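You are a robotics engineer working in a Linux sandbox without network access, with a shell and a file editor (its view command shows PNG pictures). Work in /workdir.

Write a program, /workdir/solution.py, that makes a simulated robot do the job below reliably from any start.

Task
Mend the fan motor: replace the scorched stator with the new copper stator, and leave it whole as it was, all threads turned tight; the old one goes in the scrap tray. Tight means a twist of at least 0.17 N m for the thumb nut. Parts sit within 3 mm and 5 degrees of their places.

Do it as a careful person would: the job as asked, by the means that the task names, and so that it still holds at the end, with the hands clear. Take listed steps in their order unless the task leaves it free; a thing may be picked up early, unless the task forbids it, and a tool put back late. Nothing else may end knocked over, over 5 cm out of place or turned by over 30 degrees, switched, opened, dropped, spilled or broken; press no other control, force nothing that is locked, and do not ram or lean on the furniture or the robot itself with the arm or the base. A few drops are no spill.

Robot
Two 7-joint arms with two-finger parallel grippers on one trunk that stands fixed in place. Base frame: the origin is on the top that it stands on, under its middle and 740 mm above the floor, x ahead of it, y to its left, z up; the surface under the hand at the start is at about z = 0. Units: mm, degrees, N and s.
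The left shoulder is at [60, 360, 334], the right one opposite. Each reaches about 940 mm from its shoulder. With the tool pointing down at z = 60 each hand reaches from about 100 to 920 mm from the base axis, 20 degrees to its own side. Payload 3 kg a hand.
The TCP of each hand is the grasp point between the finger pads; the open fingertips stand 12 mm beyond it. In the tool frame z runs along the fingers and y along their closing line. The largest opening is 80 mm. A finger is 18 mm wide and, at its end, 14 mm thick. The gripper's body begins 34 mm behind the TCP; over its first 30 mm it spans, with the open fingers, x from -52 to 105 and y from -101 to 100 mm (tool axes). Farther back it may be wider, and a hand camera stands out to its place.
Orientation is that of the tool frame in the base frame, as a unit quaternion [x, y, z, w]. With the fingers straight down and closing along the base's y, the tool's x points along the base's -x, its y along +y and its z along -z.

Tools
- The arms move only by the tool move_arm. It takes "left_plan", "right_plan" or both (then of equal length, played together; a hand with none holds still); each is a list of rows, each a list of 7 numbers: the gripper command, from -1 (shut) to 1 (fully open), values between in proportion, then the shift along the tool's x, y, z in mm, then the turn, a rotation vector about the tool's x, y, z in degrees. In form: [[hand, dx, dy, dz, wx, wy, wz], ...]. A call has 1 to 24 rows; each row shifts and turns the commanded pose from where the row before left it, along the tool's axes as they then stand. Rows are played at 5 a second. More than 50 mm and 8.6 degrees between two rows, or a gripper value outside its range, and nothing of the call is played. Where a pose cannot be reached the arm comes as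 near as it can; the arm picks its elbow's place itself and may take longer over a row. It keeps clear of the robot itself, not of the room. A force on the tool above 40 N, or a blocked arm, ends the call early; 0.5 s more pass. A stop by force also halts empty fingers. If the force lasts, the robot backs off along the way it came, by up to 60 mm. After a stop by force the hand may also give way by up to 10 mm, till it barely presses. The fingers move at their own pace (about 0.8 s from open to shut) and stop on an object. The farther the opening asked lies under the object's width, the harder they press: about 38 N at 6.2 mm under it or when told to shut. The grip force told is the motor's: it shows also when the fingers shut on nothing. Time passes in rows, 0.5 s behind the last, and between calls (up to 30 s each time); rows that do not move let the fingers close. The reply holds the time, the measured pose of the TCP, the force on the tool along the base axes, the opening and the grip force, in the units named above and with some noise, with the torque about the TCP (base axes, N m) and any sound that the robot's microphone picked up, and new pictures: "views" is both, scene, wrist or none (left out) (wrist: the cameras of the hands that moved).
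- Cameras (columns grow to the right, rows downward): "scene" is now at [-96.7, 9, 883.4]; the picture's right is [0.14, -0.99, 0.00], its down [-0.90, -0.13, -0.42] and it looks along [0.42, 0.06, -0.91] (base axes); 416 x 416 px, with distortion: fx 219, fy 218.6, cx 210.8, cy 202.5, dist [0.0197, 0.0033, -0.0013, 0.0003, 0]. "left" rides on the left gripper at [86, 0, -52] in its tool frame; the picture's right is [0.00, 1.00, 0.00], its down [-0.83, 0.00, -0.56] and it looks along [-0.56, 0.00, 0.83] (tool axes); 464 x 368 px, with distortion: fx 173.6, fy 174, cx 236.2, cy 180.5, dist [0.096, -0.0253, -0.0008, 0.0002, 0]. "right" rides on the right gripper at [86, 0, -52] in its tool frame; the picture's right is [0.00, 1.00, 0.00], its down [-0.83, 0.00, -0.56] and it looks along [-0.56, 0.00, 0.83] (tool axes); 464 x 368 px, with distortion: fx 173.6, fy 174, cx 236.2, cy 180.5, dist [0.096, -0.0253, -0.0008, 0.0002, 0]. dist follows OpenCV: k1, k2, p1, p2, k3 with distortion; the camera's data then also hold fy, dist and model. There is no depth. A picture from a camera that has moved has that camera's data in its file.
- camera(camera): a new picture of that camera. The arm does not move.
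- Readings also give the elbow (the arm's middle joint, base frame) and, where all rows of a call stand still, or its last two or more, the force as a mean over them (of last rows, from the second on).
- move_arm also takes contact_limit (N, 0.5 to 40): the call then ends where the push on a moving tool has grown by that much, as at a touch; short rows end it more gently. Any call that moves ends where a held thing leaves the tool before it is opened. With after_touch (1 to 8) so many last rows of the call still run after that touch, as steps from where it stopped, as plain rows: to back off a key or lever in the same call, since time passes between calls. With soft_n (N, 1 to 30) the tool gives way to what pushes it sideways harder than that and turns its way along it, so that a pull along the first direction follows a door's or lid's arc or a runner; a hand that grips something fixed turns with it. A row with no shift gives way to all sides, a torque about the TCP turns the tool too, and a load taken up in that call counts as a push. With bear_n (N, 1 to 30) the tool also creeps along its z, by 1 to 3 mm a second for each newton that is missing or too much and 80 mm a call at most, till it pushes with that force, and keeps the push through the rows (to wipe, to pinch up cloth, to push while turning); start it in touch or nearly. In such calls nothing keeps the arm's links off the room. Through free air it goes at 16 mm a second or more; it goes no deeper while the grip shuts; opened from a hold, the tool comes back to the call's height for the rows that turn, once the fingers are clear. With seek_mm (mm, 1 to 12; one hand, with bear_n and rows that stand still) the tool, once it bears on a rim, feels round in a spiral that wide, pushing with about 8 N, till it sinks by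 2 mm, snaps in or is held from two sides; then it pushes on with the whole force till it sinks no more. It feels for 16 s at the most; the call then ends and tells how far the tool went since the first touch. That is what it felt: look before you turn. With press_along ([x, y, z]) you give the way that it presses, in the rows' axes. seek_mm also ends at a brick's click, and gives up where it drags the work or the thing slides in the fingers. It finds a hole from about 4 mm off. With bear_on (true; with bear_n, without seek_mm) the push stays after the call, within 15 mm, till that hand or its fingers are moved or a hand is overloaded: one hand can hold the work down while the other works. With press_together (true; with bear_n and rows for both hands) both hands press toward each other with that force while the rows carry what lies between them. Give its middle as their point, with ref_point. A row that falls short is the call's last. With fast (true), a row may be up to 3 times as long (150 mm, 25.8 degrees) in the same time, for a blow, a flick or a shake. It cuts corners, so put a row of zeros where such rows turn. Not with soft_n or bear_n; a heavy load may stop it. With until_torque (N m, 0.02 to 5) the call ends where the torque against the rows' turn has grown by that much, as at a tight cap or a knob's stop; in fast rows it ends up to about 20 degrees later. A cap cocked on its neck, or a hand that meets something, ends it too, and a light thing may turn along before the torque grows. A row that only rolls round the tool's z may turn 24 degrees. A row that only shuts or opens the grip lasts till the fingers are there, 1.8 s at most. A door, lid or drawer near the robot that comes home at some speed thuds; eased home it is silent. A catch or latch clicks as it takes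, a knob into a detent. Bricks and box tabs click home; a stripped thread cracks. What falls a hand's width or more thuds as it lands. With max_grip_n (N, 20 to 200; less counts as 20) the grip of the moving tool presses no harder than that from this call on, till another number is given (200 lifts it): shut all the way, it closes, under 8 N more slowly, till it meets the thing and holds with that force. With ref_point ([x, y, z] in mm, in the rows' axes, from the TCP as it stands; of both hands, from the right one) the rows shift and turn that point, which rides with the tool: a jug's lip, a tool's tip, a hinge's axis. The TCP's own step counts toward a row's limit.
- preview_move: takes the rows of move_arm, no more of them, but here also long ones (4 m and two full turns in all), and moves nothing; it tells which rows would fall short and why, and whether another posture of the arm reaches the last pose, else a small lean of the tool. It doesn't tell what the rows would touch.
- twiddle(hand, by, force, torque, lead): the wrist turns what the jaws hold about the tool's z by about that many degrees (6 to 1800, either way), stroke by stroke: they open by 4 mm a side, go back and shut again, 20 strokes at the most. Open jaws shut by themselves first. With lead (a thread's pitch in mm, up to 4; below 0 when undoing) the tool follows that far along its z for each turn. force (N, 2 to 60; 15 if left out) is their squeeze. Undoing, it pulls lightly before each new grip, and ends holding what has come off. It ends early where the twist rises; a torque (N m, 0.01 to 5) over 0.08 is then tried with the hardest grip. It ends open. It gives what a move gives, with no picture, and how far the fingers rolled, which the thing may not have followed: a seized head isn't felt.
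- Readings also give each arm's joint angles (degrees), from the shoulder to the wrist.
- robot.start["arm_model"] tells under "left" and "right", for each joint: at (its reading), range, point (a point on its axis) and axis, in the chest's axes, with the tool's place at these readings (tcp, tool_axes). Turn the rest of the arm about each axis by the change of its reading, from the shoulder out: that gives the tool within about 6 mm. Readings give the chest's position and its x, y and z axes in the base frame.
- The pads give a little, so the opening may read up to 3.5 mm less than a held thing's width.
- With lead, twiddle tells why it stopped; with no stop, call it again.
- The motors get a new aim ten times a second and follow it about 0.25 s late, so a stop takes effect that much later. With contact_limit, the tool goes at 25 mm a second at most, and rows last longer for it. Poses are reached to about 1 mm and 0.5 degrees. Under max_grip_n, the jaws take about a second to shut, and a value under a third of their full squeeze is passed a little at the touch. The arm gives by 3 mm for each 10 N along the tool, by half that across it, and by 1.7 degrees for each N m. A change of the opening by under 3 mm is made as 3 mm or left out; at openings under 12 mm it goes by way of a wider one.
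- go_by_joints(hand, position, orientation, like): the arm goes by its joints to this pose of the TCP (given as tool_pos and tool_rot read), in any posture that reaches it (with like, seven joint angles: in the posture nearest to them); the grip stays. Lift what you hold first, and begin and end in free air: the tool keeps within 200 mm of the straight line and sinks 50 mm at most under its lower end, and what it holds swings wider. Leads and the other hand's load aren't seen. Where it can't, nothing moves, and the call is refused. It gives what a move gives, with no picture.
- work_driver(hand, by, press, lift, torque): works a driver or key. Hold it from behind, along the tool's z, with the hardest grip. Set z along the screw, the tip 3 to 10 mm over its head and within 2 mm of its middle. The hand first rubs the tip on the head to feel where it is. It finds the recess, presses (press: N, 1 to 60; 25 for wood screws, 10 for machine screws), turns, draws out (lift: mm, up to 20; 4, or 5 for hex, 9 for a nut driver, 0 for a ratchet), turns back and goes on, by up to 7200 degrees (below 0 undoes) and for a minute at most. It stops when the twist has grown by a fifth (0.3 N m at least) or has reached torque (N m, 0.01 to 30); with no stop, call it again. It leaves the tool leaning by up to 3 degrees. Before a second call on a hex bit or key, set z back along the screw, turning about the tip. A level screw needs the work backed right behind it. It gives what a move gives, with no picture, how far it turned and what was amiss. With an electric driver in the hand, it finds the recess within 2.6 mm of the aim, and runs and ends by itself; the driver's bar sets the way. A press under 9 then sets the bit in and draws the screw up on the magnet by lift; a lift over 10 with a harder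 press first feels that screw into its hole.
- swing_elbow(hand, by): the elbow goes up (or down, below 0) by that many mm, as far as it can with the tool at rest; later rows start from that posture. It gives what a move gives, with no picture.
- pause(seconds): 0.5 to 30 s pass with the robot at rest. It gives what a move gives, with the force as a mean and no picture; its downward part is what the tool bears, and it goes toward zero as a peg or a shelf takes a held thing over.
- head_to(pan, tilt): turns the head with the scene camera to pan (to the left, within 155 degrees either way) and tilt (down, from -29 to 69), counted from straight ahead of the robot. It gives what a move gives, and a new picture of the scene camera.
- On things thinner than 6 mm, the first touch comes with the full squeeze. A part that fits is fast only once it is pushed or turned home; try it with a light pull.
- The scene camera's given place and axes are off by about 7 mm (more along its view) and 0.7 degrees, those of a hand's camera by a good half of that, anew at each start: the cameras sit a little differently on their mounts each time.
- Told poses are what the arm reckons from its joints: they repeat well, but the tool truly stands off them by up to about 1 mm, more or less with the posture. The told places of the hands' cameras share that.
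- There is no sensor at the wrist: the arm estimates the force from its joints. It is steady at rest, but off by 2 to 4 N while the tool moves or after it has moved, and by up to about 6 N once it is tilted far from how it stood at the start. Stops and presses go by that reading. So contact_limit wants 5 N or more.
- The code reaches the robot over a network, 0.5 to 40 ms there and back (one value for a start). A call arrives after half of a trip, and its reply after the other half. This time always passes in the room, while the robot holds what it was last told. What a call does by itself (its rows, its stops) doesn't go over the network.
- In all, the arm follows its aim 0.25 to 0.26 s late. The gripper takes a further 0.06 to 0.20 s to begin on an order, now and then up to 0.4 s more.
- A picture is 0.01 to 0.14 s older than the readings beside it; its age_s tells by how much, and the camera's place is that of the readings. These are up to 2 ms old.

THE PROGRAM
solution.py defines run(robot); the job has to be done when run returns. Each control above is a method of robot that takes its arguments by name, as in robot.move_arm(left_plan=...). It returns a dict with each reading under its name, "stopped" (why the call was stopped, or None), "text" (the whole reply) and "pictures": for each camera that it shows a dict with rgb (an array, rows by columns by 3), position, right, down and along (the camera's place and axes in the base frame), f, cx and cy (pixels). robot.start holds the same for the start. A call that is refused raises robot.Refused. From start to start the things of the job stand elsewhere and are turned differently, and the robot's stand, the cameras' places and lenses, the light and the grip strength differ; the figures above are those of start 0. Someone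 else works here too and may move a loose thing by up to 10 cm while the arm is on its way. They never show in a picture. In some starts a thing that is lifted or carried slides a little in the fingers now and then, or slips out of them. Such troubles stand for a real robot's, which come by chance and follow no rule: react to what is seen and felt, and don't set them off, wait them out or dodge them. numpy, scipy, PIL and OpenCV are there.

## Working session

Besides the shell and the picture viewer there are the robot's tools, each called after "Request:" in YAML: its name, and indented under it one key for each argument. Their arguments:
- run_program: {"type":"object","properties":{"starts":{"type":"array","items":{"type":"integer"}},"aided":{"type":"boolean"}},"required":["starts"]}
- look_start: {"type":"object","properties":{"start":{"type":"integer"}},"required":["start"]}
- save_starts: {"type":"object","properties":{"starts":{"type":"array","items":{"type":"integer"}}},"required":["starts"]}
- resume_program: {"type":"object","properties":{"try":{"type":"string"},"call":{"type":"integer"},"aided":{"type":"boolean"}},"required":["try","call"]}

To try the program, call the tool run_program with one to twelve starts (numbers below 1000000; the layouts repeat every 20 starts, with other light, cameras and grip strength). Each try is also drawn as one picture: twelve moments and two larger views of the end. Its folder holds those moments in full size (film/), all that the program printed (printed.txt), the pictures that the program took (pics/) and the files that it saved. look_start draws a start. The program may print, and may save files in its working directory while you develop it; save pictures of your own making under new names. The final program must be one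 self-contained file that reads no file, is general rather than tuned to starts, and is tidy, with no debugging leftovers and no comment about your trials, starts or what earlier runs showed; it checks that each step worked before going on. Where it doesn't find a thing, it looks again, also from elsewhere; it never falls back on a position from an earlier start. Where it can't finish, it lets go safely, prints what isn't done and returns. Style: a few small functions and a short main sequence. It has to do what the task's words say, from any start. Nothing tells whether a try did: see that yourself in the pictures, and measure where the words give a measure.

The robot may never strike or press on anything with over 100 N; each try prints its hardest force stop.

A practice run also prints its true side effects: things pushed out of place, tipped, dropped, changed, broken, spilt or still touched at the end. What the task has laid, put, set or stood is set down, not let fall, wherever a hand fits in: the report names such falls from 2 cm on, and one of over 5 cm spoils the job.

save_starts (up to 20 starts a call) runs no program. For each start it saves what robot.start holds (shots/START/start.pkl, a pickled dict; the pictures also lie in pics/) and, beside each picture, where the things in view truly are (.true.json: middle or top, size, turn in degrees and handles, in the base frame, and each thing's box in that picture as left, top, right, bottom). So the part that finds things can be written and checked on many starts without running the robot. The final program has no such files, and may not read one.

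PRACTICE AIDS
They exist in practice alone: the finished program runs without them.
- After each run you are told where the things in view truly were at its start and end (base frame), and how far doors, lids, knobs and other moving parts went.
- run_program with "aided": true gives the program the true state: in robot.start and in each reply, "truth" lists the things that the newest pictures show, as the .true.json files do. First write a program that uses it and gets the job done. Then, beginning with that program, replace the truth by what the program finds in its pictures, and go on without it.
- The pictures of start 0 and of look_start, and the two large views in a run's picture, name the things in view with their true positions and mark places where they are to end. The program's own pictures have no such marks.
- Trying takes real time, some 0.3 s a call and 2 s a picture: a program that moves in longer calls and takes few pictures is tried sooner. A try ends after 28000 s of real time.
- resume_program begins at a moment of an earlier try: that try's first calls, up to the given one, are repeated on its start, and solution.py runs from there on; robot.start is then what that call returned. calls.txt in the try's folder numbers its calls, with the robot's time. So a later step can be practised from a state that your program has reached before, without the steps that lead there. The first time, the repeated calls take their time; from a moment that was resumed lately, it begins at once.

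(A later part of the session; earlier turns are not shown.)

```bash
cd /workdir && cat src/e_job.py
```

```text
# ------------------------------------------------------------------ taking and putting

HELD = (0.15, 0.15, 5, 0.1, 4, 0.1)  # how far a held part may slide in the fingers
TRIES = 8


def turns(period):
    return [frame(yaw=yaw) for yaw in range(0, 360, period or 15)]


def hover(bench, hand, stance, opening, least):
    """The stance above the given one at which the hand and its load are clear of all that stands below."""
    clear = least_height(bench.heights(12), hand.skin(opening, stance), stance)[0]
    return raised(stance, max(least, clear - stance[2]))


def approach(bench, hand, part, grips, opening, but):
    """Brings the open fingers round a part in one of the grips, following it if it has been moved."""
    for _ in range(TRIES):
        index, stance = choose(bench, hand, [part.pose @ grip for grip in grips], opening, but)
        hand.grip(opening)
        travel(bench, hand, hover(bench, hand, stance, opening, 50))
        if not look_at(bench, hand, part.root):
            continue
        stance = as_stance(part.pose @ grips[index], stance[3])
        hand.go(raised(stance, 35))
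        blocked = hand.feel(stance, step=4.0)
        if look_at(bench, hand, part.root) and not blocked:
            hand.go(as_stance(part.pose @ grips[index], stance[3]))
            return
        hand.feel(raised(hand.aim, 30), step=5.0)
    raise Setback(f"I cannot get at the {part.name}")


def seen_in_hand(view, hand, part):
    """A part's pose between the fingers, in the hand's frame, as a picture shows it, and how well that fits."""
    pose, fit = refine([view], part, search(view, part, part.pose, (0, 0, 14), 0), HELD, hand.pose)
    return inv(hand.pose) @ pose, fit


def shut_on(hand, part, grip, leeway=3.5):
    """Shuts the fingers, and makes sure that they have met the part."""
    opening = hand.jaws
    hand.grip(0, max_grip_n=200)
    if abs(hand.opening - grip.width) > leeway:
        hand.grip(opening)
        part.lose()
        raise Setback(f"the fingers did not close on the {part.name}")
    hand.hold = grip if abs(hand.opening - grip.width) <= 3.5 else grip._replace(width=hand.opening)


def take_hold(hand, part):
    """Notes that the shut fingers hold a part, which they have squared up, and how it looks there."""
    local = inv(hand.hold.pose)
    local[::2, 3] = (inv(hand.pose) @ part.pose)[::2, 3]
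    part.rest_on(hand, local)
    hand.seen = seen_in_hand(hand.view(), hand, part)[0]


def check_hold(hand, part):
    """Takes account of it if a part has slid in the fingers."""
    view, points = hand.view(), skin(part.kind.shape)
    seen, fit = seen_in_hand(view, hand, part)
    if (fit > max(SEEN, view.fit(part, hand.pose @ hand.seen) + 0.1)
            and np.abs(apply(seen, points) - apply(hand.seen, points)).max() > 1.2):
        part.local, hand.seen = seen @ inv(hand.seen) @ part.local, seen


def usual_grips(bench, part):
    period = 180 if part.host is bench.motor and part.kind.period else part.kind.period
    return [turn @ part.kind.grip.pose for turn in turns(period)], min(part.kind.grip.width + 22.0, 80.0)


def take(bench, hand, part):
    approach(bench, employ(bench, hand), part, *usual_grips(bench, part), part.root)
    shut_on(hand, part, part.kind.grip)
    take_hold(hand, part)
    lift_out(bench, hand)


def lift_out(bench, hand):
    hand.go(hover(bench, hand, hand.aim, hand.opening, 10), step=8.0)


def line_up(bench, hand, part, host, seats):
    """Holds a part right above one of its seats on a host; returns that seat and the hand's stance there."""
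    def stance_at(seat):
        return (host.pose if host else np.eye(4)) @ seat @ inv(part.local)

    for _ in range(TRIES):
        index, stance = choose(bench, hand, [stance_at(seat) for seat in seats], hand.opening + 12, host)
        lookout = as_stance(frame(*stance) @ frame(35 * bool(host)), stance[3])
        if clearances(bench, hand, [raised(lookout, 40)], hand.opening, host)[0] < 8:
            lookout = stance
        lookout[2] = max(hover(bench, hand, place, hand.opening, 15)[2] for place in (lookout, stance))
        travel(bench, hand, lookout)
        if not host or look_at(bench, hand, host):
            check_hold(hand, part)
            stance = as_stance(stance_at(seats[index]), stance[3])
            hand.go(np.r_[stance[:2], hand.aim[2], stance[3:]], hover(bench, hand, stance, hand.opening, 15), step=12.0)
            return seats[index], stance
    raise Setback(f"I cannot bring the {part.name} to its place")


def lower(hand, stance, seek):
    """Lowers a held part till it stands, feeling for its hole if it stops short; tells whether it is down."""
    hand.feel(raised(stance, -5))
    if seek and hand.stance[2] > stance[2] + 1.8:
        hand.play([np.zeros(6)] * 4, hand.aim, bear_n=10, seek_mm=4)
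        hand.feel(np.r_[hand.aim[:2], stance[2] - 5, hand.aim[3:]])
    return hand.stance[2] < stance[2] + (1.8 if seek else 8)


def put(bench, hand, part, host, seats):
    for _ in range(2):
        seat, stance = line_up(bench, hand, part, host, seats)
        if lower(hand, stance, host in (bench.motor, bench.block)):
            break
        lift_out(bench, hand)
    else:
        raise Setback(f"the {part.name} does not go into its place")
    part.rest_on(host, seat)
    hand.grip(min(hand.hold.width + 12.0, 80.0))
    hand.go(hover(bench, hand, hand.aim, hand.opening, 45), step=15.0)
    if hand.hold is part.kind.grip:
        look_at(bench, hand, part.root)
    else:
        part.lose()


def best_rest(part, local, width):
    """The most upright pose in which a hand that holds a part like this can put it on the table, if any."""
    for tilt in sorted(range(-180, 181, 3), key=abs):
        pitch = wrap(tilt - np.degrees(np.arctan2(local[0, 2], local[2, 2])))
        if abs(pitch) < LEAN and np.abs(np.subtract(part.kind.tilts, abs(tilt))).min() <= part.kind.sway:
            rest = frame(pitch=pitch) @ local
            rest = part.grounded(frame(*-apply(rest, middle_of(part.kind.shape))) @ rest)
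            gap = ground_gap(rest @ inv(local), width)
            if gap >= -0.15 * part.kind.sway:
                return frame(z=max(-gap, 0)) @ rest
    return None


def set_aside(bench, hand, part, hands):
    rest = best_rest(part, part.local, hand.hold.width)
    if rest is None:
        raise Setback(f"I cannot put the {part.name} down as I hold it")
    place = free_spot(bench, part.radius + 40 * (hand.hold is not part.kind.grip), hands)
    put(bench, hand, part, None, [place @ turn @ rest for turn in turns(0)])


def fetch(bench, hand, part):
    """Gets a part into a hand, by way of the other hand and the table if it lies out of reach."""
    other = bench.other(hand)
    if astray(bench, part):
        part.lose()
        raise Setback(f"I cannot get at the {part.name}")
    if part.host is not hand:
        if hand.ease(part.middle) < min(0, other.ease(part.middle)):
            take(bench, other, part)
            set_aside(bench, other, part, bench.hands)
        take(bench, hand, part)


def set_down(bench, hand):
    """Leaves a hand empty and open."""
    for part in list(hand.riders):
        if hand.hold is ROTOR.grip and not bench.block.riders:
            put(bench, hand, part, bench.block, [frame(z=2) @ turn for turn in turns(0)])
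        else:
            set_aside(bench, hand, part, [hand])
    hand.grip(hand.jaws or min(hand.opening + 12.0, 80.0))


def shift(bench, hand, thing, place, yaws):
    """Takes hold of a big thing, from one of several sides, and draws it over the table to another place."""
    grip, opening = thing.kind.grip, min(thing.kind.grip.width + 16.0, 80.0)
    approach(bench, employ(bench, hand), thing, [frame(yaw=yaw) @ grip.pose for yaw in yaws], opening, thing)
    shut_on(hand, thing, grip)
    goal = as_stance(place @ inv(thing.pose) @ hand.pose, hand.aim[3])
    hand.go(raised(hand.aim, 6), raised(goal, 6), goal, step=3.0)
    thing.local = place
    hand.grip(opening)
    hand.go(raised(hand.aim, 45), step=15.0)
    look_at(bench, hand, thing)


# ------------------------------------------------------------------ when a part has fallen

SHIFTS = ((0, 0), (0, 5), (0, 8), (-4, 5), (4, 5), (-4, 8), (4, 8), (-7, 8), (7, 8))  # from a pinch to the hand


def odd_grips(part):
    """All grips on a part as it lies: each with the hand's pose, and a cost for how upright it can then be put down."""
    points = apply(inv(part.pose), part.skin())
    for pinch, lean, shift in product(part.kind.pinches, range(0, 360, 5), SHIFTS):
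        grip = Grip(pinch.pose @ frame(pitch=lean) @ frame(shift[0], 0, shift[1]), pinch.width)
        poses = [pose for pose in part.pose @ np.array(turns(part.kind.period)) @ grip.pose
                 if tilt_of(pose) < LEAN and abs(pose[2, 1]) < 0.65 and ground_gap(pose, grip.width + 14) > 1]
        hand = PALM + fingers(grip.width + 6) + fingers(grip.width + 14)
        if poses and gaps(hand, apply(inv(grip.pose), points)).min() > 2:
            rest = best_rest(part, inv(grip.pose), grip.width)
            for pose in poses * (rest is not None):
                leaning = max(tilt_of(pose), tilt_of(rest @ grip.pose))
                yield grip, pose, tilt_of(rest) + 0.2 * leaning + 0.3 * norm(shift) + 30 * abs(pose[2, 1])


def best_grip(bench, hand, part):
    """The cost, grip and stance that suit a part best as it lies, if there is room for any."""
    options, choices = list(odd_grips(part)), []
    for width in {grip.width for grip, _, _ in options}:
        grips, poses, costs = zip(*(option for option in options if option[0].width == width))
        with suppress(Setback):
            index, stance = choose(bench, hand, poses, width + 14, part, np.array(costs))
            choices.append((costs[index], grips[index], stance))
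    return min(choices, key=lambda choice: choice[0], default=None)


def turn_up(bench, part):
    """Picks a part up as it lies and puts it in a free place, upright or nearer to it; tells whether it could."""
    hand, small, pose = employ(bench, bench.hand_for(part.middle)), part.kind in (NUT, COLLAR), part.pose
    choice = best_grip(bench, hand, part)
    if small and not choice:  # to get it out of a corner, any pinch will do
        part.local = frame(*part.middle[:2], part.skin()[:, 2].min())
        choice = best_grip(bench, hand, part)
    if not choice:
        part.local = pose
        return False
    _, grip, stance = choice
    before = as_stance(frame(*stance) @ frame(z=25), stance[3])
    hand.grip(grip.width + 14.0)
    travel(bench, hand, hover(bench, hand, before, hand.opening, 10))
    if hand.feel(before, step=4.0) or hand.feel(stance, step=3.0):
        hand.barred.append(stance)
        hand.feel(as_stance(hand.pose @ frame(z=25), stance[3]), step=4.0)
        part.lose()
        raise Setback(f"something is in the way at the {part.name}")
    hand.go(stance)
    shut_on(hand, part, grip, 11 if small else 3.5)
    take_hold(hand, part)
    lift_out(bench, hand)
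    set_aside(bench, hand, part, [hand])
    return True


def astray(bench, part):
    """Whether a part lies neither in a seat nor upright on the table with room for the usual grip."""
    if part.host:
        return False
    hand, (grips, opening) = bench.hand_for(part.middle), usual_grips(bench, part)
    return (tilt_of(part.pose) > 5 or part.pose[2, 3] > 2.5
            or clearances(bench, hand, [as_stance(part.pose @ grip) for grip in grips], opening, part).max() < 6)


def check_pushed(bench, place):
    """Looks whether a fall has pushed the big things near it, and notes where those belong that went far."""
    for thing in (bench.motor, bench.block, bench.tray):
        if norm((thing.middle - place)[:2]) < thing.radius + 100 and not thing.lost:
            before = thing.pose
            inspect(bench, employ(bench, bench.hand_for(thing.middle)), thing, place[2])
            change = as_stance(inv(before) @ thing.pose)
            if thing is not bench.motor and (norm(change[:2]) > 30 or abs(wrap(change[3], 90)) > 18):
                bench.pushed.setdefault(thing, before)


def tidy(bench):
    """Finds what is lost, stands up the fallen parts that a hand gets at, and puts back what they pushed away."""
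    for _ in range(TRIES):
        for thing in bench.things:
            if thing.lost:
                find(bench, thing)
        fallen = sorted((part for part in bench.parts if astray(bench, part)), key=lambda part: -part.middle[2])
        if not any(turn_up(bench, part) for part in fallen):
            break
    for thing in [thing for thing in bench.pushed if not thing.riders]:
        home = bench.pushed.pop(thing)
        home = spun(home, 90 * round(as_stance(inv(home) @ thing.pose)[3] / 90))
        shift(bench, bench.hand_for(thing.middle), thing, home, range(0, 360, 90))


def recover(bench):
    """Frees the hands after a setback, and looks what a fall may have done."""
    for hand in sorted(bench.hands, key=lambda hand: hand.aim[2]):
        set_down(bench, hand)
        park(bench, hand)
    for thing in [thing for thing in bench.things if thing.lost][:1]:
        check_pushed(bench, thing.middle)


def persist(step, bench, *arguments):
    """Tries a step again after a setback, unless there have been too many or the same keeps coming."""
    setbacks = []
    while True:
        try:
            if setbacks:
                recover(bench)
            tidy(bench)
            return step(bench, *arguments)
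        except Setback as setback:
            setbacks.append(str(setback))
            if len(setbacks) == 2 * TRIES or setbacks.count(str(setback)) == TRIES / 2:
                raise
            print(f"Trying again: {setback}.")


# ------------------------------------------------------------------ the steps with the loose parts

def make_room(bench):
    """Moves the motor a little if it stands too near the robot's body for the hand to get at its parts."""
    hand, motor = employ(bench, bench.hand), bench.motor

    def room(pose):
        stances = [as_stance(pose @ turn @ bench.old.local @ STATOR.grip.pose) for turn in turns(180)]
        return clearances(bench, hand, stances, 80.0, motor).max()

    if room(motor.pose) < 30:
        heights, base = bench.heights(10, motor), skin(BASE.shape)
        places = [frame(*40 * way[:3, 0]) @ spun(motor.pose, yaw) for way in turns(30) for yaw in (-20, 0, 20)]
        place = max(places, key=lambda pose: room(pose) + hand.ease(pose[:3, 3]) - heights[cells(apply(pose, base))].max())
        shift(bench, hand, motor, place, [yaw for yaw in range(0, 360, 15) if abs(wrap(yaw, 180)) < 65])


def stow(bench, part):
    fetch(bench, bench.hand, part)
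    set_aside(bench, bench.hand, part, [bench.hand])


def fit(bench, part, host, height, period):
    fetch(bench, bench.hand, part)
    put(bench, bench.hand, part, host, [frame(z=height) @ turn for turn in turns(period)])


def scrap(bench, part):
    hand = bench.hand_for(bench.tray.middle)
    fetch(bench, hand, part)
    put(bench, hand, part, bench.tray, [frame(z=4) @ turn for turn in turns(0)])


def fit_collar(bench):
    """Slides the collar on to the rotor's shaft, if it has come off."""
    if bench.collar.host is not bench.rotor:
        fit(bench, bench.collar, bench.motor, 85.0, 180)
    bench.collar.rest_on(bench.rotor, frame(z=59))


# ------------------------------------------------------------------ the thumb nuts

PITCH = 1.0
NUT_CLEAR = 34.0
RESISTS = 0.22  # N m; somewhat more than a tight nut has to hold
MOST_TURNING = 360 * ((NUT_FREE - NUT_SEAT) / PITCH + 3)


def stroke_range(bench, hand, nut_pose):
    """The lowest and highest yaw of the longest free roll of a hand on a nut."""
    place = (nut_pose @ NUT.grip.pose)[:3, 3]
    yaws = hand.easy_yaw(place) + np.arange(-ROLL + 5, ROLL - 4, 5)
    free = clearances(bench, hand, [np.r_[place, yaw, 0, 0] for yaw in yaws], NUT_CLEAR, bench.motor) >= 8
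    runs = np.flatnonzero(np.diff(np.r_[0, free, 0])).reshape(-1, 2) - (0, 1)
    if not len(runs) or np.ptp(runs, axis=1).max() < 6:
        raise Setback("there is no room to turn the nut")
    low, high = yaws[runs[np.ptp(runs, axis=1).argmax()]]
    spare = max(0, high - low - 235) / 2
    return low + spare, high - spare


def reach_nut(bench, nut, end):
    """Brings the open fingers round a nut on its stud, at one end of their stroke; returns both ends."""
    ends = stroke_range(bench, employ(bench, bench.hand), nut.pose)
    grip = frame(yaw=ends[end] - as_stance(nut.pose)[3]) @ NUT.grip.pose
    approach(bench, bench.hand, nut, [grip], NUT_CLEAR, bench.motor)
    return ends


def turn_nut(hand, nut, yaw, **options):
    """Turns a gripped nut along its thread, towards a yaw of the hand."""
    before = hand.aim[3]
    hand.go(hand.aim + (0, 0, PITCH * (yaw - before) / 360, yaw - before, 0, 0), **options)
    height = np.clip(nut.local[2, 3] + PITCH * (hand.stance[3] - before) / 360, NUT_SEAT, NUT_FREE)
    nut.local = frame(*nut.local[:2, 3], height)


def stroke(hand, nut, start, end):
    """Grips a nut anew and turns it, though only a little way against resistance; returns how far."""
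    aim, last_bit = np.r_[(nut.pose @ NUT.grip.pose)[:3, 3], start, 0, 0], 10 * np.sign(end - start)
    hand.grip(NUT_CLEAR)
    hand.go(aim)
    shut_on(hand, nut, NUT.grip)
    pulled = hand.stance - aim
    turn_nut(hand, nut, end - last_bit, until_torque=RESISTS)
    turn_nut(hand, nut, hand.aim[3] + last_bit)
    # The nut draws the hand to where its stud truly is.
    nut.root.local = frame(*0.35 * (pulled + hand.stance - aim)[:2]) @ nut.root.local
    return abs(hand.stance[3] - start)


def unscrew(bench, nut):
    hand, turned = bench.hand, 0.0
    low, high = reach_nut(bench, nut, 0)
    while turned < MOST_TURNING:
        turned += max(stroke(hand, nut, low, high), 60)
        if nut.local[2, 3] >= NUT_FREE and not hand.go(raised(hand.aim, 5), step=1.5, contact_limit=TOUCH):
            nut.rest_on(None, hand.pose @ inv(NUT.grip.pose))
            take_hold(hand, nut)
            return lift_out(bench, hand)
    hand.grip(NUT_CLEAR)
    raise Setback("the thumb nut does not come off")


def take_off(bench, nut):
    if nut.host is bench.motor:
        unscrew(bench, nut)
    stow(bench, nut)


def start_thread(bench, nut):
    taken = [other.local[0, 3] for other in bench.nuts if other.host is bench.motor]
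    hand, tip = bench.hand, frame(next(x for x in STUDS if x not in taken), 0, NUT_FREE)
    fetch(bench, hand, nut)
    low, high = stroke_range(bench, hand, bench.motor.pose @ tip)
    stance = line_up(bench, hand, nut, bench.motor, [tip @ frame(yaw=high - as_stance(bench.motor.pose)[3])])[1]
    if not lower(hand, stance, False):
        lift_out(bench, hand)
        raise Setback("the thumb nut does not sit on its stud")
    nut.rest_on(bench.motor, tip)
    turn_nut(hand, nut, low, bear_n=4)
    hand.grip(NUT_CLEAR)
    hand.go(raised(hand.aim, 30), step=15.0)


def screw_on(bench, nut):
    """Puts a nut on its stud and turns it till it has twice resisted hard, down on the bracket."""
    hand, turned, resisted = bench.hand, 0.0, 0
    if nut.host is not bench.motor:
        start_thread(bench, nut)
    low, high = reach_nut(bench, nut, 1)
    while turned < MOST_TURNING and resisted < 2:
        turned += max(stroke(hand, nut, high, high - 18 if resisted else low), 60)
        loaded = hand.torque
        hand.grip(NUT_CLEAR)
        resisted = resisted + 1 if loaded - hand.torque > RESISTS else 0
    height = (inv(bench.motor.pose) @ hand.pose @ seen_in_hand(hand.view(), hand, nut)[0])[2, 3]
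    hand.go(raised(hand.aim, 40), step=15.0)
    if height > NUT_SEAT + 3:
        unscrew(bench, nut)
        raise Setback("the thumb nut has not run down its thread")
    if resisted < 2:
        raise Setback("the thumb nut does not get tight")


# ------------------------------------------------------------------ the job

def stand_down(bench, hand):
    """Sets down what a hand still holds, in a free place or else where it is, and parks the hand."""
    with suppress(Setback):
        set_down(bench, hand)
    with suppress(Setback):
        for part in list(hand.riders):
            hand.feel(raised(hand.aim, -part.skin()[:, 2].min()))
            part.lose()
            set_down(bench, hand)
        park(bench, hand)


def run(robot):
    bench = Bench(robot)
    motor, nuts = bench.motor, bench.nuts
    steps = [("make room at the motor", make_room),
             *(("take a thumb nut off", take_off, nut) for nut in nuts),
             ("take the bracket off", stow, bench.bracket),
             ("stand the rotor in its block", fit, bench.rotor, bench.block, 2.0, 0),
             ("scrap the scorched stator", scrap, bench.old),
             ("fit the new stator", fit, bench.new, motor, 27.0, 180),
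             ("fit the rotor", fit, bench.rotor, motor, 18.0, 0),
             ("fit the collar", fit_collar),
             ("fit the bracket", fit, bench.bracket, motor, 58.8, 180),
             *(("screw a thumb nut on tight", screw_on, nut) for nut in nuts)]
    try:
        survey(bench)
        while steps:
            persist(steps[0][1], bench, *steps[0][2:])
            del steps[0]
    except Setback as setback:
        print(f"Giving up: {setback}. Not done: {'; '.join(step[0] for step in steps)}.")
    for hand in sorted(bench.hands, key=lambda hand: hand.aim[2]):
        stand_down(bench, hand)
```

```bash
cd /workdir && cat build.sh; echo ----; cat dev/debug.py; echo ----; cat dev/inject.sh; echo ----; cat dev/x30.py; echo ----; cat dev/off.py; echo ----; cat dev/shw.py; echo ----; cat dev/sum.sh dev/lg.sh dev/sub.py; echo ---; cat dev/common.py; ls runs | tail -20; du -sh runs; df -h /workdir | tail -1
```

```text
#!/bin/sh
# build.sh [debug]
cd /workdir; cat src/a_*.py src/b_*.py src/c_*.py src/d_*.py src/e_*.py > solution.py
[ "$1" = debug ] && cat dev/debug.py >> solution.py
python3 -m py_compile solution.py && (python3 -m pyflakes solution.py 2>/dev/null; wc -l solution.py)
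----


# ======== development logging ========
import time as _time, traceback as _tb, functools as _ft
np.set_printoptions(suppress=True, precision=2, linewidth=200)
_L = open('log.txt', 'w'); _S = dict(t=0, truth={}, n=0, bench=None, cpu=_time.process_time())
def _log(*a):
    print('%6.1f #%d' % (_S['t'], _S['n']), *a, file=_L, flush=True)
_NAMES = {'collar': 'thrust collar', 'motor': 'motor base', 'new stator': 'copper stator', 'bracket': 'bearing bracket'}
_HALF = {'collar': 5, 'motor': 52, 'new stator': 20, 'scorched stator': 20, 'rotor': 53, 'bracket': 24.3, 'thumb nut': 7, 'rotor block': 10, 'scrap tray': 11, 'leaflet': 0}
def _err(thing, pose=None):
    pose = thing.pose if pose is None else pose
    c = apply(pose, np.array([0, 0, _HALF[thing.name]]))
    ts = [t for t in _S['truth'] if t['name'] == _NAMES.get(thing.name, thing.name) and 'centre' in t]
    if not ts: return '-'
    t = min(ts, key=lambda t: norm(c - t['centre']))
    return 'err %s yaw %.1f tilt %s' % (np.round(c - t['centre'], 1), wrap(as_stance(pose)[3] - t['yaw'], thing.kind.period) if thing.kind.period else 0, t['tilt'])
class _Spy:
    def __init__(s, robot): s._r = robot; s.start = robot.start; s.Refused = robot.Refused
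    def __getattr__(s, name):
        def call(**kw):
            _S['n'] += 1
            rep = getattr(s._r, name)(**kw); _S['t'] = rep.get('time_s', _S['t'])
            if rep.get('pictures') and 'truth' in rep: _S['truth'] = rep['truth']
            extra = [l[:150] for l in rep['text'].split('\n') if not l.startswith(('left_', 'right_', 'chest', 'head pan', 'time_s', 'left joints', 'right joints', 'stops so far', 'picture', 'scene', 'left:', 'right:'))]
            side = 'left' if 'left_plan' in kw or kw.get('hand') == 'left' else 'right'
            if name == 'preview_move' and 'fall short' in rep['text']:
                _log('   . preview', rep['text'][rep['text'].index('fall short') + 12:][:230])
            if name not in ('camera', 'head_to', 'preview_move'):
                opts = {k: v for k, v in kw.items() if not k.endswith('_plan') and k not in ('position', 'orientation', 'like')}
                st = as_stance(rigid(rep[side + '_tool_pos'], Rotation.from_quat(rep[side + '_tool_rot']).as_matrix()) @ TURN_OVER)
                _log('   .', side[0], name[:4], len(kw.get(side + '_plan', [])), opts or '', st.round(1).tolist(), 'o', rep[side + '_opening'], 'F', rep[side + '_contact_force'], 'Tz', rep[side + '_wrist_torque'][2], 'q', [int(q) for q in rep[side + '_joint angles']], extra or '')
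            return rep
        return call
def _wrap(name, after=None, before=None):
    f = globals()[name]
    @_ft.wraps(f)
    def g(*a, **k):
        if before: before(*a, **k)
        r = f(*a, **k)
        if after: after(r, *a, **k)
        return r
    globals()[name] = g
_fits = []
_wrap('refine', lambda r, *a, **k: _fits.append(r[1]))
_wrap('spot', lambda r, view, thing, *a: _log('spot', thing.name, r, np.round(_fits, 2), as_stance(thing.pose)[:4].round(1), _err(thing)), lambda *a: _fits.clear())
_wrap('pick_out', lambda r, view, thing, *a: _log('pick_out', thing.name, r, np.round(_fits, 2), as_stance(thing.pose).round(1), _err(thing)), lambda *a: _fits.clear())
_wrap('seen_in_hand', lambda r, view, hand, part, *a: _log('inhand', part.name, 'fit %.2f' % r[1], 'seen', as_stance(r[0]).round(1), 'kept', as_stance(part.local).round(1), _err(part)))
_wrap('calibrate', lambda r, bench, hand: _log('mount', hand.side, as_step(hand.mount).round(2)))
_wrap('survey', lambda r, bench: _log('survey', bench.hand.side, [(t.name, as_stance(t.pose)[[0, 1, 3]].round().tolist()) for t in bench.standing()]))
_wrap('stroke_range', lambda r, *a: _log('range', np.round(r)))
_wrap('lower', lambda r, hand, stance, seek: _log('lower', r, (hand.stance - stance).round(1)))
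_wrap('persist', before=lambda step, *a: _log('STEP', step.__name__, [getattr(x, 'name', x) for x in a[1:]], 'cpu %.0f' % (_time.process_time() - _S['cpu'])))
def _lost(bench, part):
    _log('LOST', part.name, 'at', (inv(bench.motor.pose) @ part.pose)[:3, 3].round().tolist())
def _found(r, bench, part):
    _log('FOUND', part.name, getattr(part.host, 'name', None), apply(inv(bench.motor.pose), part.middle).round().tolist(), 'tilt %.0f' % tilt_of(part.pose), 'fit %.2f' % _S.get('fit', 0), _err(part))
_wrap('find', before=_lost, after=_found)
def _located(r, views, part, heights, near, spread, seats):
    _S['fit'] = r[2]; pose = r[0].pose @ r[1] if r[0] else r[1]
    _log('locate', part.name, len(views), spread, getattr(r[0], 'name', None), as_stance(pose).round(1).tolist(), 'fit %.2f' % r[2], _err(part, pose))
_wrap('locate', after=_located)
_wrap('shut_on', lambda r, hand, part, grip, *a: grip is not part.kind.grip and _log('ODD', part.name, grip.width, hand.stance.round().tolist(), 'o', hand.opening, 'rest %.0f' % tilt_of(best_rest(part, inv(grip.pose), grip.width))))
import pickle as _pk
_vi = View.__init__
def _view_init(s, picture, *a): _vi(s, picture, *a); s.picture = picture
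View.__init__ = _view_init
_bi = Bench.__init__
def _bench_init(s, robot): _bi(s, robot); _S['bench'] = s
Bench.__init__ = _bench_init
def _state():
    b = _S['bench']; every = b.things + b.hands
    return dict(things=[(t.name, every.index(t.host) if t.host else None, t.local, t.lost) for t in b.things], clutter=b.clutter, pan=b.pan, truth=_S['truth'],
                hands=[(h.side, h.aim, h.pose, h.opening, h.jaws, h.mount, h.barred, h.hold and tuple(h.hold)) for h in b.hands])
def _dump(name, **more): _pk.dump(dict(_state(), **more), open('%s_%04d.pkl' % (name, _S['n']), 'wb'))
_hv = Hand.view
def _hand_view(s):
    v = _hv(s); v.hand = (s.pose, s.opening); return v
Hand.view = _hand_view
_wrap('locate', before=lambda views, part, heights, near, spread, seats: _dump('loc%d' % spread, part=_S['bench'].things.index(part), near=near, spread=spread, views=[({k: v.picture[k] for k in v.picture}, v.mount, v.hand) for v in views]))
_wrap('best_grip', lambda r, bench, hand, part: r or (_log('NOGRIP', part.name), _dump('nogrip', part=bench.things.index(part))))
_print = print
def print(*a, **k):
    _print(*a, **k)
    if 'file' not in k: _log('PRINT', *a); _dump('setback')
_run = run
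def run(robot):
    try: _run(_Spy(robot))
    except Exception:
        _log(_tb.format_exc()); raise
    _log('END cpu %.0f' % (_time.process_time() - _S['cpu']))
----
#!/bin/sh
# inject.sh SALT MOST 'ODDS' 'FAR'
cd /workdir; ./build.sh debug; printf 'SALT = %s\nMOST = %s\nODDS = %s\nFAR = %s\n' "$1" "$2" "$3" "${4:-(20, 260)}" >> solution.py; cat dev/x30.py >> solution.py; python3 -m py_compile solution.py
----

# ---- practice only: opens the fingers now and then during a carry, to try the recovery
import random
_rnd = random.Random(); _D = dict(left=None, count=0, hand=None)
def _armed(r, hand, part):
    _D['left'], _D['hand'] = None, hand
    if hand.hold is part.kind.grip and _D['count'] < MOST and _rnd.random() < ODDS.get(part.name, 0) and part not in _D:
        _D['left'] = _rnd.uniform(*FAR); _D[part] = 1
_wrap('take_hold', _armed)
class _Dropper:
    def __init__(s, r): s._r = r; s.start = r.start; s.Refused = r.Refused
    def __getattr__(s, name): return getattr(s._r, name)
    def move_arm(s, **kw):
        hand = _D['hand']; key = hand and hand.side + '_plan'
        if _D['left'] is None or not hand.riders or key not in kw or len(kw) > 1: return s._r.move_arm(**kw)
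        plan = kw[key]
        for k, row in enumerate(plan):
            _D['left'] -= norm(row[1:4])
            if _D['left'] < 0:
                _D['left'] = None; _D['count'] += 1; g = min(hand.hold.width + 14, 80) / 40 - 1
                _log('INJECT', hand.riders[0].name)
                first = plan[:k] + [[g] + r[1:] for r in plan[k:k + 3]]
                s._r.move_arm(**{key: first}); s._r.move_arm(**{key: [[g] + [0] * 6]})
                s._r.move_arm(**{key: [[-1] + [0] * 6]})
                return s._r.move_arm(**{key: plan[k + 3:] or [[-1] + [0] * 6]})
        return s._r.move_arm(**kw)
_job = _run
def _run(robot):
    _rnd.seed(int(abs(robot.start['left_tool_pos'][0]) * 977 + abs(robot.start['right_joint angles'][0]) * 131) + SALT)
    _job(_Dropper(robot))
----
import pickle, sys, time
for f in ('a_shapes', 'b_vision', 'c_hand', 'd_bench', 'e_job'): exec(compile(open(f'/workdir/src/{f}.py').read(), f, 'exec'))
np.set_printoptions(suppress=True, precision=1, linewidth=200)
class Fake:
    class Refused(Exception): pass
    def __init__(s, n): s.start = pickle.load(open(f'/workdir/shots/{n}/start.pkl', 'rb'))
    def preview_move(s, **k): return {'text': ''}
def from_truth(n):
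    import json
    t = {t['name']: t for t in json.load(open(f'/workdir/shots/{n}/pics/000_scene.true.json'))['things'] if 'centre' in t}
    b = Bench(Fake(n))
    for th, name in ((b.motor, 'motor base'), (b.block, 'rotor block'), (b.new, 'copper stator'), (b.tray, 'scrap tray')):
        th.local = frame(*t[name]['centre'][:2], 0, t[name]['yaw']) if name in t else frame(300, -600)
    b.leaflet.local = frame(900, 0); b.pan = -45
    return b
def restore(path):
    d = pickle.load(open(path if path.startswith('/') else '/workdir/runs/' + path, 'rb')); b = Bench(Fake(0))
    b.hands.sort(key=lambda h: h.side != d['hands'][0][0]); every = b.things + b.hands
    for t, (name, host, local, lost) in zip(b.things, d['things']): t.rest_on(None if host is None else every[host], local); t.lost = lost
    b.clutter, b.pan = d['clutter'], d['pan']
    for h, (side, aim, pose, opening, jaws, mount, barred, hold) in zip(b.hands, d['hands']):
        h.aim = h.stance = aim; h.pose, h.opening, h.jaws, h.mount, h.barred, h.hold = pose, opening, jaws, mount, barred, hold and Grip(*hold)
    return b, d
def views_of(b, d):
    out = []
    for pic, mount, (pose, opening) in d['views']:
        v = View(pic, mount); v.free[PALM_ROW:] = 0; v.hide(fingers(opening), pose, 1); v.account_for(b.standing(), b.things[d['part']]); out.append(v)
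    return out
----
# shw.py dump [x y z] : shows the views of a locate dump round the true or a given place
exec(open('/workdir/dev/off.py').read())
import glob
src = open('/workdir/dev/common.py').read(); exec(src[src.index('def overlay'):src.index('def whole_motor')])
NAMES = {'collar': 'thrust collar', 'motor': 'motor base', 'new stator': 'copper stator', 'bracket': 'bearing bracket'}
def crops(path, place, half=45, scale=3, pose=None):
    b, d = restore(path); out = []
    for v in views_of(b, d)[:4]:
        c = v.project(np.array([place], float))[0].astype(int); c = np.clip(c, half, (464 - half, 368 - half))
        uv = [v.expect(b.things[d['part']], pose, 2.0)[1]] if pose is not None else [np.zeros((1, 2))]
        out.append(overlay(v, uv, scale, box=(c[0] - half, c[1] - half, c[0] + half, c[1] + half)))
    return out
----
#!/bin/sh
# sum.sh RUN : the setbacks of each start
for d in /workdir/runs/$1_start*; do echo "== $(basename $d): $(grep -c ' STEP ' $d/log.txt) steps; $(tail -1 $d/log.txt | cut -c1-60)"; grep -v '   \. ' $d/log.txt | grep 'PRINT\|NOGRIP\|ODD\|INJECT\|FOUND\|Error\|lower False' | sed -e 's/  */ /g' -e 's/, / /g' -e 's/PRINT Trying again: /! /' -e 's/\.0\b//g' -e 's/Not done.*//' | cut -c1-${W:-150} | head -${N:-14}; done
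#!/bin/sh
# lg.sh run_start from to [all]
awk -v a=$2 -v b=$3 '{n=$0; sub(/^ *[0-9.]+ #/,"",n); n=n+0; if (n>=a && n<=b) print}' /workdir/runs/$1/log.txt | { [ -n "$4" ] && cat || grep -v '   \. '; } | sed -e "s/the force on the tool changed by as much as was asked; the commanded.*/TOUCH/" -e "s/; the commanded pose.*//" -e "s/{'contact_limit': 7.0}/cl/" -e "s/{'views': 'wrist'}/pic/" -e "s/{'max_grip_n': 200}/grip/" -e 's/   \. / /' -e 's/  */ /g' -e 's/, / /g' -e 's/ (right hand)//' -e 's/ (left hand)//'| cut -c1-${W:-190}
def sub(p, old, new):
    p='/workdir/'+{'a':'src/a_shapes.py','b':'src/b_vision.py','c':'src/c_hand.py','d':'src/d_bench.py','e':'src/e_job.py','f':'src/f_main.py','g':'dev/debug.py'}.get(p,p)
    s=open(p).read(); assert s.count(old)==1, (p, old, s.count(old)); open(p,'w').write(s.replace(old,new))
def between(p, a, b, new):
    p='/workdir/'+{'a':'src/a_shapes.py','b':'src/b_vision.py','c':'src/c_hand.py','d':'src/d_bench.py','e':'src/e_job.py','f':'src/f_main.py','g':'dev/debug.py'}.get(p,p)
    s=open(p).read(); i=s.index(a); j=s.index(b,i) if b else len(s); open(p,'w').write(s[:i]+new+s[j:])
---
import json, sys, pickle, glob, time
for f in ('a_shapes', 'b_vision'): exec(compile(open(f'/workdir/src/{f}.py').read(), f, 'exec'))
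def load(run, name):
    base = f'/workdir/runs/{run}/pics/{name}'
    d = json.load(open(base + '.json')); d['rgb'] = cv2.imread(base + '.png')[..., ::-1].copy()
    return d
def shot(s): return pickle.load(open(f'/workdir/shots/{s}/start.pkl', 'rb'))
def shot_truth(s): return {t['name']: t for t in json.load(open(f'/workdir/shots/{s}/pics/000_scene.true.json'))['things'] if 'centre' in t}
def overlay(view, uvs, scale=4, margin=12, box=None, gain=1.4, text=''):
    uv = np.vstack(uvs)
    x0, y0, x1, y1 = box or (*np.maximum(uv.min(0) - margin, 0).astype(int), *(uv.max(0) + margin).astype(int))
    im = np.clip(view.rgb[y0:y1, x0:x1, ::-1] * gain * (0.6 + 0.4 * view.free[y0:y1, x0:x1, None]), 0, 255).astype(np.uint8)
    im = cv2.resize(im, None, fx=scale, fy=scale, interpolation=cv2.INTER_CUBIC)
    for k, u in enumerate(uvs):
        for p in u: cv2.circle(im, tuple(np.round((p - (x0, y0) + 0.5) * scale - 0.5).astype(int)), 1, [(0, 255, 0), (0, 0, 255), (255, 0, 255)][k % 3], -1)
    cv2.putText(im, text, (3, 12), 0, 0.45, (0, 255, 255), 1)
    return im
def tile(ims, cols, out='/workdir/pics/m.png'):
    h = max(i.shape[0] for i in ims); w = max(i.shape[1] for i in ims)
    ims = [np.pad(i, ((0, h - i.shape[0]), (0, w - i.shape[1]), (0, 0))) for i in ims]
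    while len(ims) % cols: ims.append(np.zeros_like(ims[0]))
    cv2.imwrite(out, np.vstack([np.hstack(ims[i:i + cols]) for i in range(0, len(ims), cols)]))
def whole_motor(pose):
    m = Thing('motor', BASE, None, pose)
    Thing('old', STATOR, m, frame(z=27)); Thing('rotor', ROTOR, m, frame(z=18)); Thing('br', BRACKET, m, frame(z=58.3))
    for x in STUDS: Thing('nut', NUT, m, frame(x, 0, 94.2))
    return m
import re
def pic_of_call(run, n):
    """name of the picture taken in debug call #n"""
    lines=[l for l in open(f'/workdir/runs/{run}/log.txt') if "'views': 'wrist'" in l]
    k=[int(re.search(r'#(\d+)',l).group(1)) for l in lines].index(n)
    names=sorted((f.split('/')[-1][:-4] for f in glob.glob(f'/workdir/runs/{run}/pics/*.png') if 'scene' not in f and '/000_' not in f), key=lambda s:int(s.split('_')[0]))
    return names[k]
def mount_of(run, side='right'):
    l=[l for l in open(f'/workdir/runs/{run}/log.txt') if 'mount '+side in l][-1]
    return nudge(np.array(l.split('[')[1].split(']')[0].split(),float))
028_start6
028_start8
029_start0
030_start0
030_start10
030_start11
030_start12
030_start16
030_start19
030_start6
030_start8
031_start12
032_start0
032_start11
032_start12
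032_start16
032_start19
032_start2
032_start4
032_start6
2.0G	runs
/dev/vda        252G  3.4G   78G   5% /
```

```bash
cd /workdir && grep -h 'preview' runs/032_start*/log.txt | sed -e 's/^.*preview //' -e 's/[0-9.]\+ mm/N mm/g' -e 's/[0-9.]\+ degrees/N deg/g' | sort | uniq -c | sort -rn | head -24 | cut -c1-260
```

```text
     54 row 1, 2, 3 (row 1: joint 2, 7 at its end (1 is at the shoulder); short by N mm and N deg; another posture of the arm reaches the last pose)
     25 row 1, 2, 3 (row 1: joint 7 at its end (1 is at the shoulder); short by N mm and N deg; another posture of the arm reaches the last pose)
     12 row 1, 2, 3 (row 1: the arm would meet the robot's body; short by N mm and N deg; another posture of the arm reaches the last pose)
      1 row 3 (row 3: joint 5 at its end (1 is at the shoulder); short by N mm and N deg; no clear posture reaches the last pose from here; it does with the tool turned by [2.0, 7.0, 13.0] degrees about the base axes)
      1 row 2, 3 (row 2: the arm is stretched; short by N mm and N deg; no clear posture reaches the last pose from here; it does with the tool turned by [24.0, -1.0, -18.0] degrees about the base axes)
```

```bash
cd /workdir && N=40 W=170 dev/sum.sh 032 | head -150
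```

```text
== 032_start0: 12 steps; 1536.9 #779 END cpu 272
 176.3 #94 INJECT thumb nut
 185.6 #100 ! the thumb nut slipped out of the fingers.
 320 #150 FOUND thumb nut None [33 71 6] tilt 0 fit 0.84 err [ 0.8 0.7 -1.1] yaw 0 tilt 0
 358.8 #157 ODD thumb nut 23 [287 68 17 152 -15 0] o 23 rest 0
 369.8 #164 ! the right hand fell short of [186. -25. 13. 30. -15. 0.].
 440.6 #201 FOUND thumb nut None [165 62 5] tilt 0 fit 0.87 err [-0. -0. -2.4] yaw 0 tilt 0
 488.6 #223 ! the right hand has no room at [222. 105.].
 601.8 #296 INJECT thumb nut
 611.4 #302 ! the thumb nut slipped out of the fingers.
 683.7 #327 FOUND thumb nut None [46 87 4] tilt 0 fit 0.85 err [ 0.5 0.5 -1.9] yaw 0 tilt 0
 754.7 #360 INJECT bracket
 761.7 #366 ! the bracket slipped out of the fingers.
 899 #410 FOUND bracket motor [0 -0 83] tilt 0 fit 0.34 err [0.4 0.9 0.6] yaw 0.2 tilt 0
 939.5 #417 ODD thumb nut 23 [344 59 15 135 15 -0] o 23 rest 0
 977.4 #439 FOUND thumb nut None [92 331 5] tilt 0 fit 0.88 err [ 0.5 -0.2 -1.6] yaw 0 tilt 0
1265.1 #611 ! the right hand has no room at [287. 177.].
1416.5 #706 ! the right hand has no room at [222. 106.].
== 032_start11: 11 steps; 1161.5 #580 END cpu 195
 412.4 #267 INJECT scorched stator
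 420.6 #273 ! the scorched stator slipped out of the fingers.
 500.3 #302 FOUND scorched stator None [-10 -64 29] tilt 41 fit 0.53 err [ 1.1 0.5 -0.7] yaw 6.8 tilt 40
 539 #310 ODD scorched stator 56 [246 127 34 4 -15 -8] o 55.9 rest 0
 578.2 #333 FOUND scorched stator None [392 235 18] tilt 0 fit 0.87 err [ 1. 0.9 -1.3] yaw 0.1 tilt 0
 638 #349 ! the right hand fell short of [148. 179. 20. 8. 0. 0.].
 640.9 #351 ! the right hand fell short of [126. 176. 150. -7. 0. 0.].
 726.4 #395 ! the new stator is not where it was.
 813.4 #427 FOUND new stator None [132 -52 18] tilt 0 fit 0.64 err [ 0.4 0.8 -1.3] yaw -0.6 tilt 0
 975.3 #524 ! the right hand has no room at [321. 148.].
1009.4 #538 ! the right hand has no room at [322. 149.].
1052.8 #551 ! the right hand has no room at [322. 149.].
1096 #564 ! the right hand has no room at [322. 149.].
1140.6 #577 PRINT Giving up: the right hand has no room at [322. 149.]. 
== 032_start12: 4 steps; 2678.4 #1247 END cpu 918
 342.6 #212 INJECT bracket
 351.5 #218 ! the bracket slipped out of the fingers.
 424.9 #245 FOUND bracket None [-7 77 24] tilt 180 fit 0.56 err [-0.1 1.6 -0.9] yaw 0.2 tilt 180
 457.6 #252 ODD bracket 8 [429 76 36 186 -0 -0] o 8.1 rest 174
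 497.7 #276 FOUND bracket None [243 103 24] tilt 180 fit 0.60 err [ 0.6 0.7 -0.9] yaw 0.2 tilt 180
 535.3 #283 ODD bracket 8 [472 -218 40 120 -35 -0] o 8.1 rest 87
 576.7 #307 FOUND bracket None [240 102 20] tilt 90 fit 0.54 err [ 0.5 1.4 -0.5] yaw 0.5 tilt 90
 615.2 #317 ODD bracket 8 [488 -225 19 149 5 0] o 8.1 rest 84
 645.9 #337 FOUND bracket None [241 102 20] tilt 90 fit 0.54 err [ 0.4 1.5 -0.4] yaw -0.2 tilt 90
 684.9 #347 ODD bracket 8 [488 -226 20 150 5 -0] o 8.1 rest 84
 719.1 #370 FOUND bracket None [242 103 20] tilt 90 fit 0.54 err [ 0.4 1.2 -0.4] yaw -0.1 tilt 90
 755.2 #380 ODD bracket 8 [490 -227 20 150 5 -0] o 8.1 rest 84
 785.7 #400 FOUND bracket None [242 103 20] tilt 90 fit 0.52 err [-0.1 1.6 -0.4] yaw -0.1 tilt 90
 818.7 #410 ODD bracket 8 [490 -227 20 150 5 0] o 8.1 rest 84
 849.3 #430 FOUND bracket None [243 102 19] tilt 90 fit 0.55 err [ 0.3 1.4 -0.5] yaw 0.2 tilt 90
 887.8 #440 ODD bracket 8 [489 -228 20 149 5 0] o 8.1 rest 84
 922.1 #463 FOUND bracket None [241 102 19] tilt 90 fit 0.53 err [-0. 2. -0.5] yaw -0 tilt 90
 961.4 #473 ODD bracket 8 [489 -226 19 150 5 -0] o 8.1 rest 84
 972.5 #484 ! I cannot get at the bracket.
1010.2 #498 FOUND bracket None [241 102 20] tilt 90 fit 0.53 err [ 0.8 1. -0.4] yaw -0 tilt 90
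1048.7 #508 ODD bracket 8 [489 -226 20 150 5 -0] o 8.1 rest 84
1079.8 #528 FOUND bracket None [241 102 20] tilt 90 fit 0.53 err [-0. 1.5 -0.2] yaw 0 tilt 90
1119.6 #538 ODD bracket 8 [489 -225 19 150 5 0] o 8.1 rest 84
1151 #558 FOUND bracket None [241 102 19] tilt 90 fit 0.53 err [-0.2 1.6 -0.7] yaw 0.1 tilt 90
1188.9 #568 ODD bracket 8 [489 -226 19 150 5 -0] o 8.1 rest 84
1219.6 #588 FOUND bracket None [241 100 20] tilt 90 fit 0.53 err [-0.1 1.6 -0.3] yaw 0.1 tilt 90
1255.1 #598 ODD bracket 8 [487 -225 19 151 5 0] o 8.1 rest 84
1289.2 #621 FOUND bracket None [241 102 20] tilt 90 fit 0.51 err [-0. 1.4 -0.4] yaw 0 tilt 90
1323.2 #631 ODD bracket 8 [489 -226 19 150 5 0] o 8.1 rest 84
1354.2 #651 FOUND bracket None [242 102 20] tilt 90 fit 0.54 err [ 0.1 1.8 -0.5] yaw 0.2 tilt 90
1387.9 #661 ODD bracket 8 [490 -226 19 150 5 -0] o 8.1 rest 84
1418.7 #681 FOUND bracket None [241 103 20] tilt 90 fit 0.54 err [ 0.3 1.2 -0.4] yaw -0.4 tilt 90
1453.6 #691 ODD bracket 8 [489 -226 19 149 5 -0] o 8.1 rest 84
1487.4 #714 FOUND bracket None [241 102 19] tilt 90 fit 0.53 err [-0.2 1.4 -0.6] yaw 0.1 tilt 90
1522.5 #724 ODD bracket 8 [489 -226 19 150 5 -0] o 8.1 rest 84
1533.6 #735 ! I cannot get at the bracket.
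1571 #749 FOUND bracket None [241 103 19] tilt 90 fit 0.54 err [ 0.8 1.4 -0.6] yaw -0.3 tilt 90
1607 #759 ODD bracket 8 [490 -226 19 151 5 0] o 8.1 rest 84
1637.9 #779 FOUND bracket None [241 102 20] tilt 90 fit 0.54 err [ 0.5 1.7 -0.4] yaw 0.2 tilt 90
1672.5 #789 ODD bracket 8 [489 -225 20 150 5 0] o 8.1 rest 84
== 032_start16: 12 steps; 1604.0 #847 END cpu 298
 74.8 #32 ! the right hand has no room at [334. 84.].
 359 #215 INJECT bracket
 368.3 #221 ! the bracket slipped out of the fingers.
 437.7 #244 FOUND bracket None [189 -165 24] tilt 180 fit 0.48 err [-0.4 -1.4 -0.7] yaw 0.2 tilt 180
 471.1 #251 ODD bracket 8 [387 -218 38 131 -35 -0] o 8.1 rest 87
 515.7 #278 FOUND bracket None [266 -112 19] tilt 90 fit 0.52 err [-0.7 -1.1 -0.6] yaw 0.3 tilt 90
 550.8 #287 ODD bracket 26 [522 -218 22 150 -25 -0] o 25.5 rest 6
 588.3 #311 FOUND bracket None [266 -112 24] tilt 0 fit 0.72 err [-1.2 -1.4 -0.8] yaw 0.2 tilt 0
 720.3 #393 INJECT new stator
 730.3 #399 ! the new stator slipped out of the fingers.
 800 #423 FOUND new stator None [-136 -28 18] tilt 0 fit 0.57 err [-0.6 -1. -1.1] yaw 0.3 tilt 0
 831.7 #430 ODD new stator 56 [244 110 30 239 25 0] o 56 rest 0
 875.3 #454 FOUND new stator None [301 -225 19] tilt 0 fit 0.53 err [-1.1 -0.7 -0.8] yaw 0.4 tilt 0
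 948 #491 ! the rotor slipped out of the fingers.
 998.2 #513 FOUND rotor None [-150 157 54] tilt 0 fit 0.44 err [ 0.3 -1.6 -0.9] yaw 0 tilt 0
1046.1 #522 FOUND collar rotor [-150 157 65] tilt 0 fit 0.45 err [ 0.3 -1.6 -0.9] yaw 0 tilt 0
1080.9 #527 ! the rotor is not where it was.
1122.1 #542 FOUND rotor rotor block [-147 157 55] tilt 0 fit 0.38 err [ 1.8 -3.3 0.3] yaw 0 tilt 0
1168.9 #551 FOUND collar rotor [-147 157 66] tilt 0 fit 0.40 err [ 1.8 -3.3 0.3] yaw 0 tilt 0
1298.1 #621 ! the right hand has no room at [333. 84.].
1480.2 #764 ! the right hand has no room at [405. 21.].
== 032_start19: 2 steps; 2839.2 #1071 END cpu 783
 292.7 #225 INJECT thumb nut
 302.4 #231 ! the thumb nut slipped out of the fingers.
 932.2 #441 ! I do not find the thumb nut.
1563.4 #649 ! I do not find the thumb nut.
2187.4 #857 ! I do not find the thumb nut.
2810.6 #1065 PRINT Giving up: I do not find the thumb nut. 
== 032_start2: 5 steps; 3536.6 #1265 END cpu 1040
 182.8 #110 INJECT thumb nut
 191.2 #116 ! the thumb nut slipped out of the fingers.
 274.6 #145 FOUND thumb nut None [-92 -48 10] tilt 90 fit 0.58 err [-0.9 0.3 -0.6] yaw 0 tilt 90
 274.6 #156 NOGRIP thumb nut
 317.9 #163 ODD thumb nut 23 [237 90 16 105 15 0] o 13.6 rest 0
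 445.2 #209 FOUND thumb nut None [-125 -120 6] tilt 0 fit 0.53 err [-3.3 -2.1 -4.2] yaw 0 tilt 90
 507.1 #243 ! the right hand has no room at [351. -16.].
 696.6 #365 INJECT rotor
 704.9 #371 ! the rotor slipped out of the fingers.
1479.1 #620 ! I do not find the rotor.
2186.9 #841 ! I do not find the rotor.
2893.6 #1071 ! I do not find the rotor.
3532.1 #1263 PRINT Giving up: I do not find the rotor. 
== 032_start4: 11 steps; 4174.4 #1555 END cpu 1195
 161.4 #90 INJECT thumb nut
 171 #96 ! the thumb nut slipped out of the fingers.
 247.8 #124 FOUND thumb nut None [48 75 6] tilt 0 fit 0.87 err [-0.3 -0.8 -1.3] yaw 0 tilt 0
 285.8 #131 ODD thumb nut 23 [407 4 18 141 0 -0] o 22.9 rest 0
 319.9 #151 FOUND thumb nut None [146 99 5] tilt 0 fit 0.88 err [-0.1 -1.1 -1.8] yaw 0 tilt 0
 367.2 #173 ! the right hand has no room at [332. 37.].
 551 #289 INJECT rotor
 560.5 #295 ! the rotor slipped out of the fingers.
 644.7 #328 FOUND rotor None [-80 -71 20] tilt 78 fit 0.56 err [ 0. -1.5 -1.7] yaw 0 tilt 78
 723.4 #346 FOUND collar None [-2 -58 4] tilt 0 fit 0.84 err [-0.1 -1. -1.1] yaw 0 tilt 180
 764.9 #353 ODD rotor 8 [300 148 38 88 -14 -30] o 7.1 rest 0
 805.4 #381 FOUND rotor None [-69 -161 53] tilt 0 fit 0.46 err [ 0.6 -1.1 0.6] yaw 0 tilt 0
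 805.4 #381 NOGRIP collar
 805.4 #381 NOGRIP collar
 857.4 #403 NOGRIP collar
 857.4 #403 NOGRIP collar
 965.5 #454 ODD collar 17.5 [291 110 15 159 5 -0] o 17.1 rest 0
1031.8 #481 FOUND collar None [-57 -137 3] tilt 0 fit 0.84 err [ 0.5 -0.7 -1.3] yaw 0 tilt 180
1172.3 #562 INJECT bracket
1182.8 #568 ! the bracket slipped out of the fingers.
1254.1 #590 FOUND bracket None [32 73 34] tilt 20 fit 0.67 err [-0.4 -1. 0.8] yaw -0 tilt 20
1293.4 #598 ODD bracket 26 [408 14 60 17 6 20] o 25.4 rest 0
1327.1 #618 FOUND bracket None [35 -192 24] tilt 0 fit 0.81 err [ 0.3 -0.5 -0.3] yaw -0.3 tilt 0
1411.6 #661 ! the thumb nut slipped out of the fingers.
1447.7 #676 FOUND thumb nut None [108 84 5] tilt 16 fit 0.52 err [-2.5 1.1 -5.1] yaw 0 tilt 90
1485.2 #683 ODD thumb nut 23 [386 -51 14 65 -4 -1] o 13.9 rest 0
1524.2 #707 FOUND thumb nut None [49 -147 6] tilt 0 fit 0.55 err [-3.3 -2.7 -3.6] yaw 0 tilt 90
1577.1 #730 ! the right hand has no room at [369. 124.].
1606.2 #745 ! the fingers did not close on the thumb nut.
2212.1 #938 ! I do not find the thumb nut.
2887.9 #1146 ! I do not find the thumb nut.
3514 #1346 ! I do not find the thumb nut.
```

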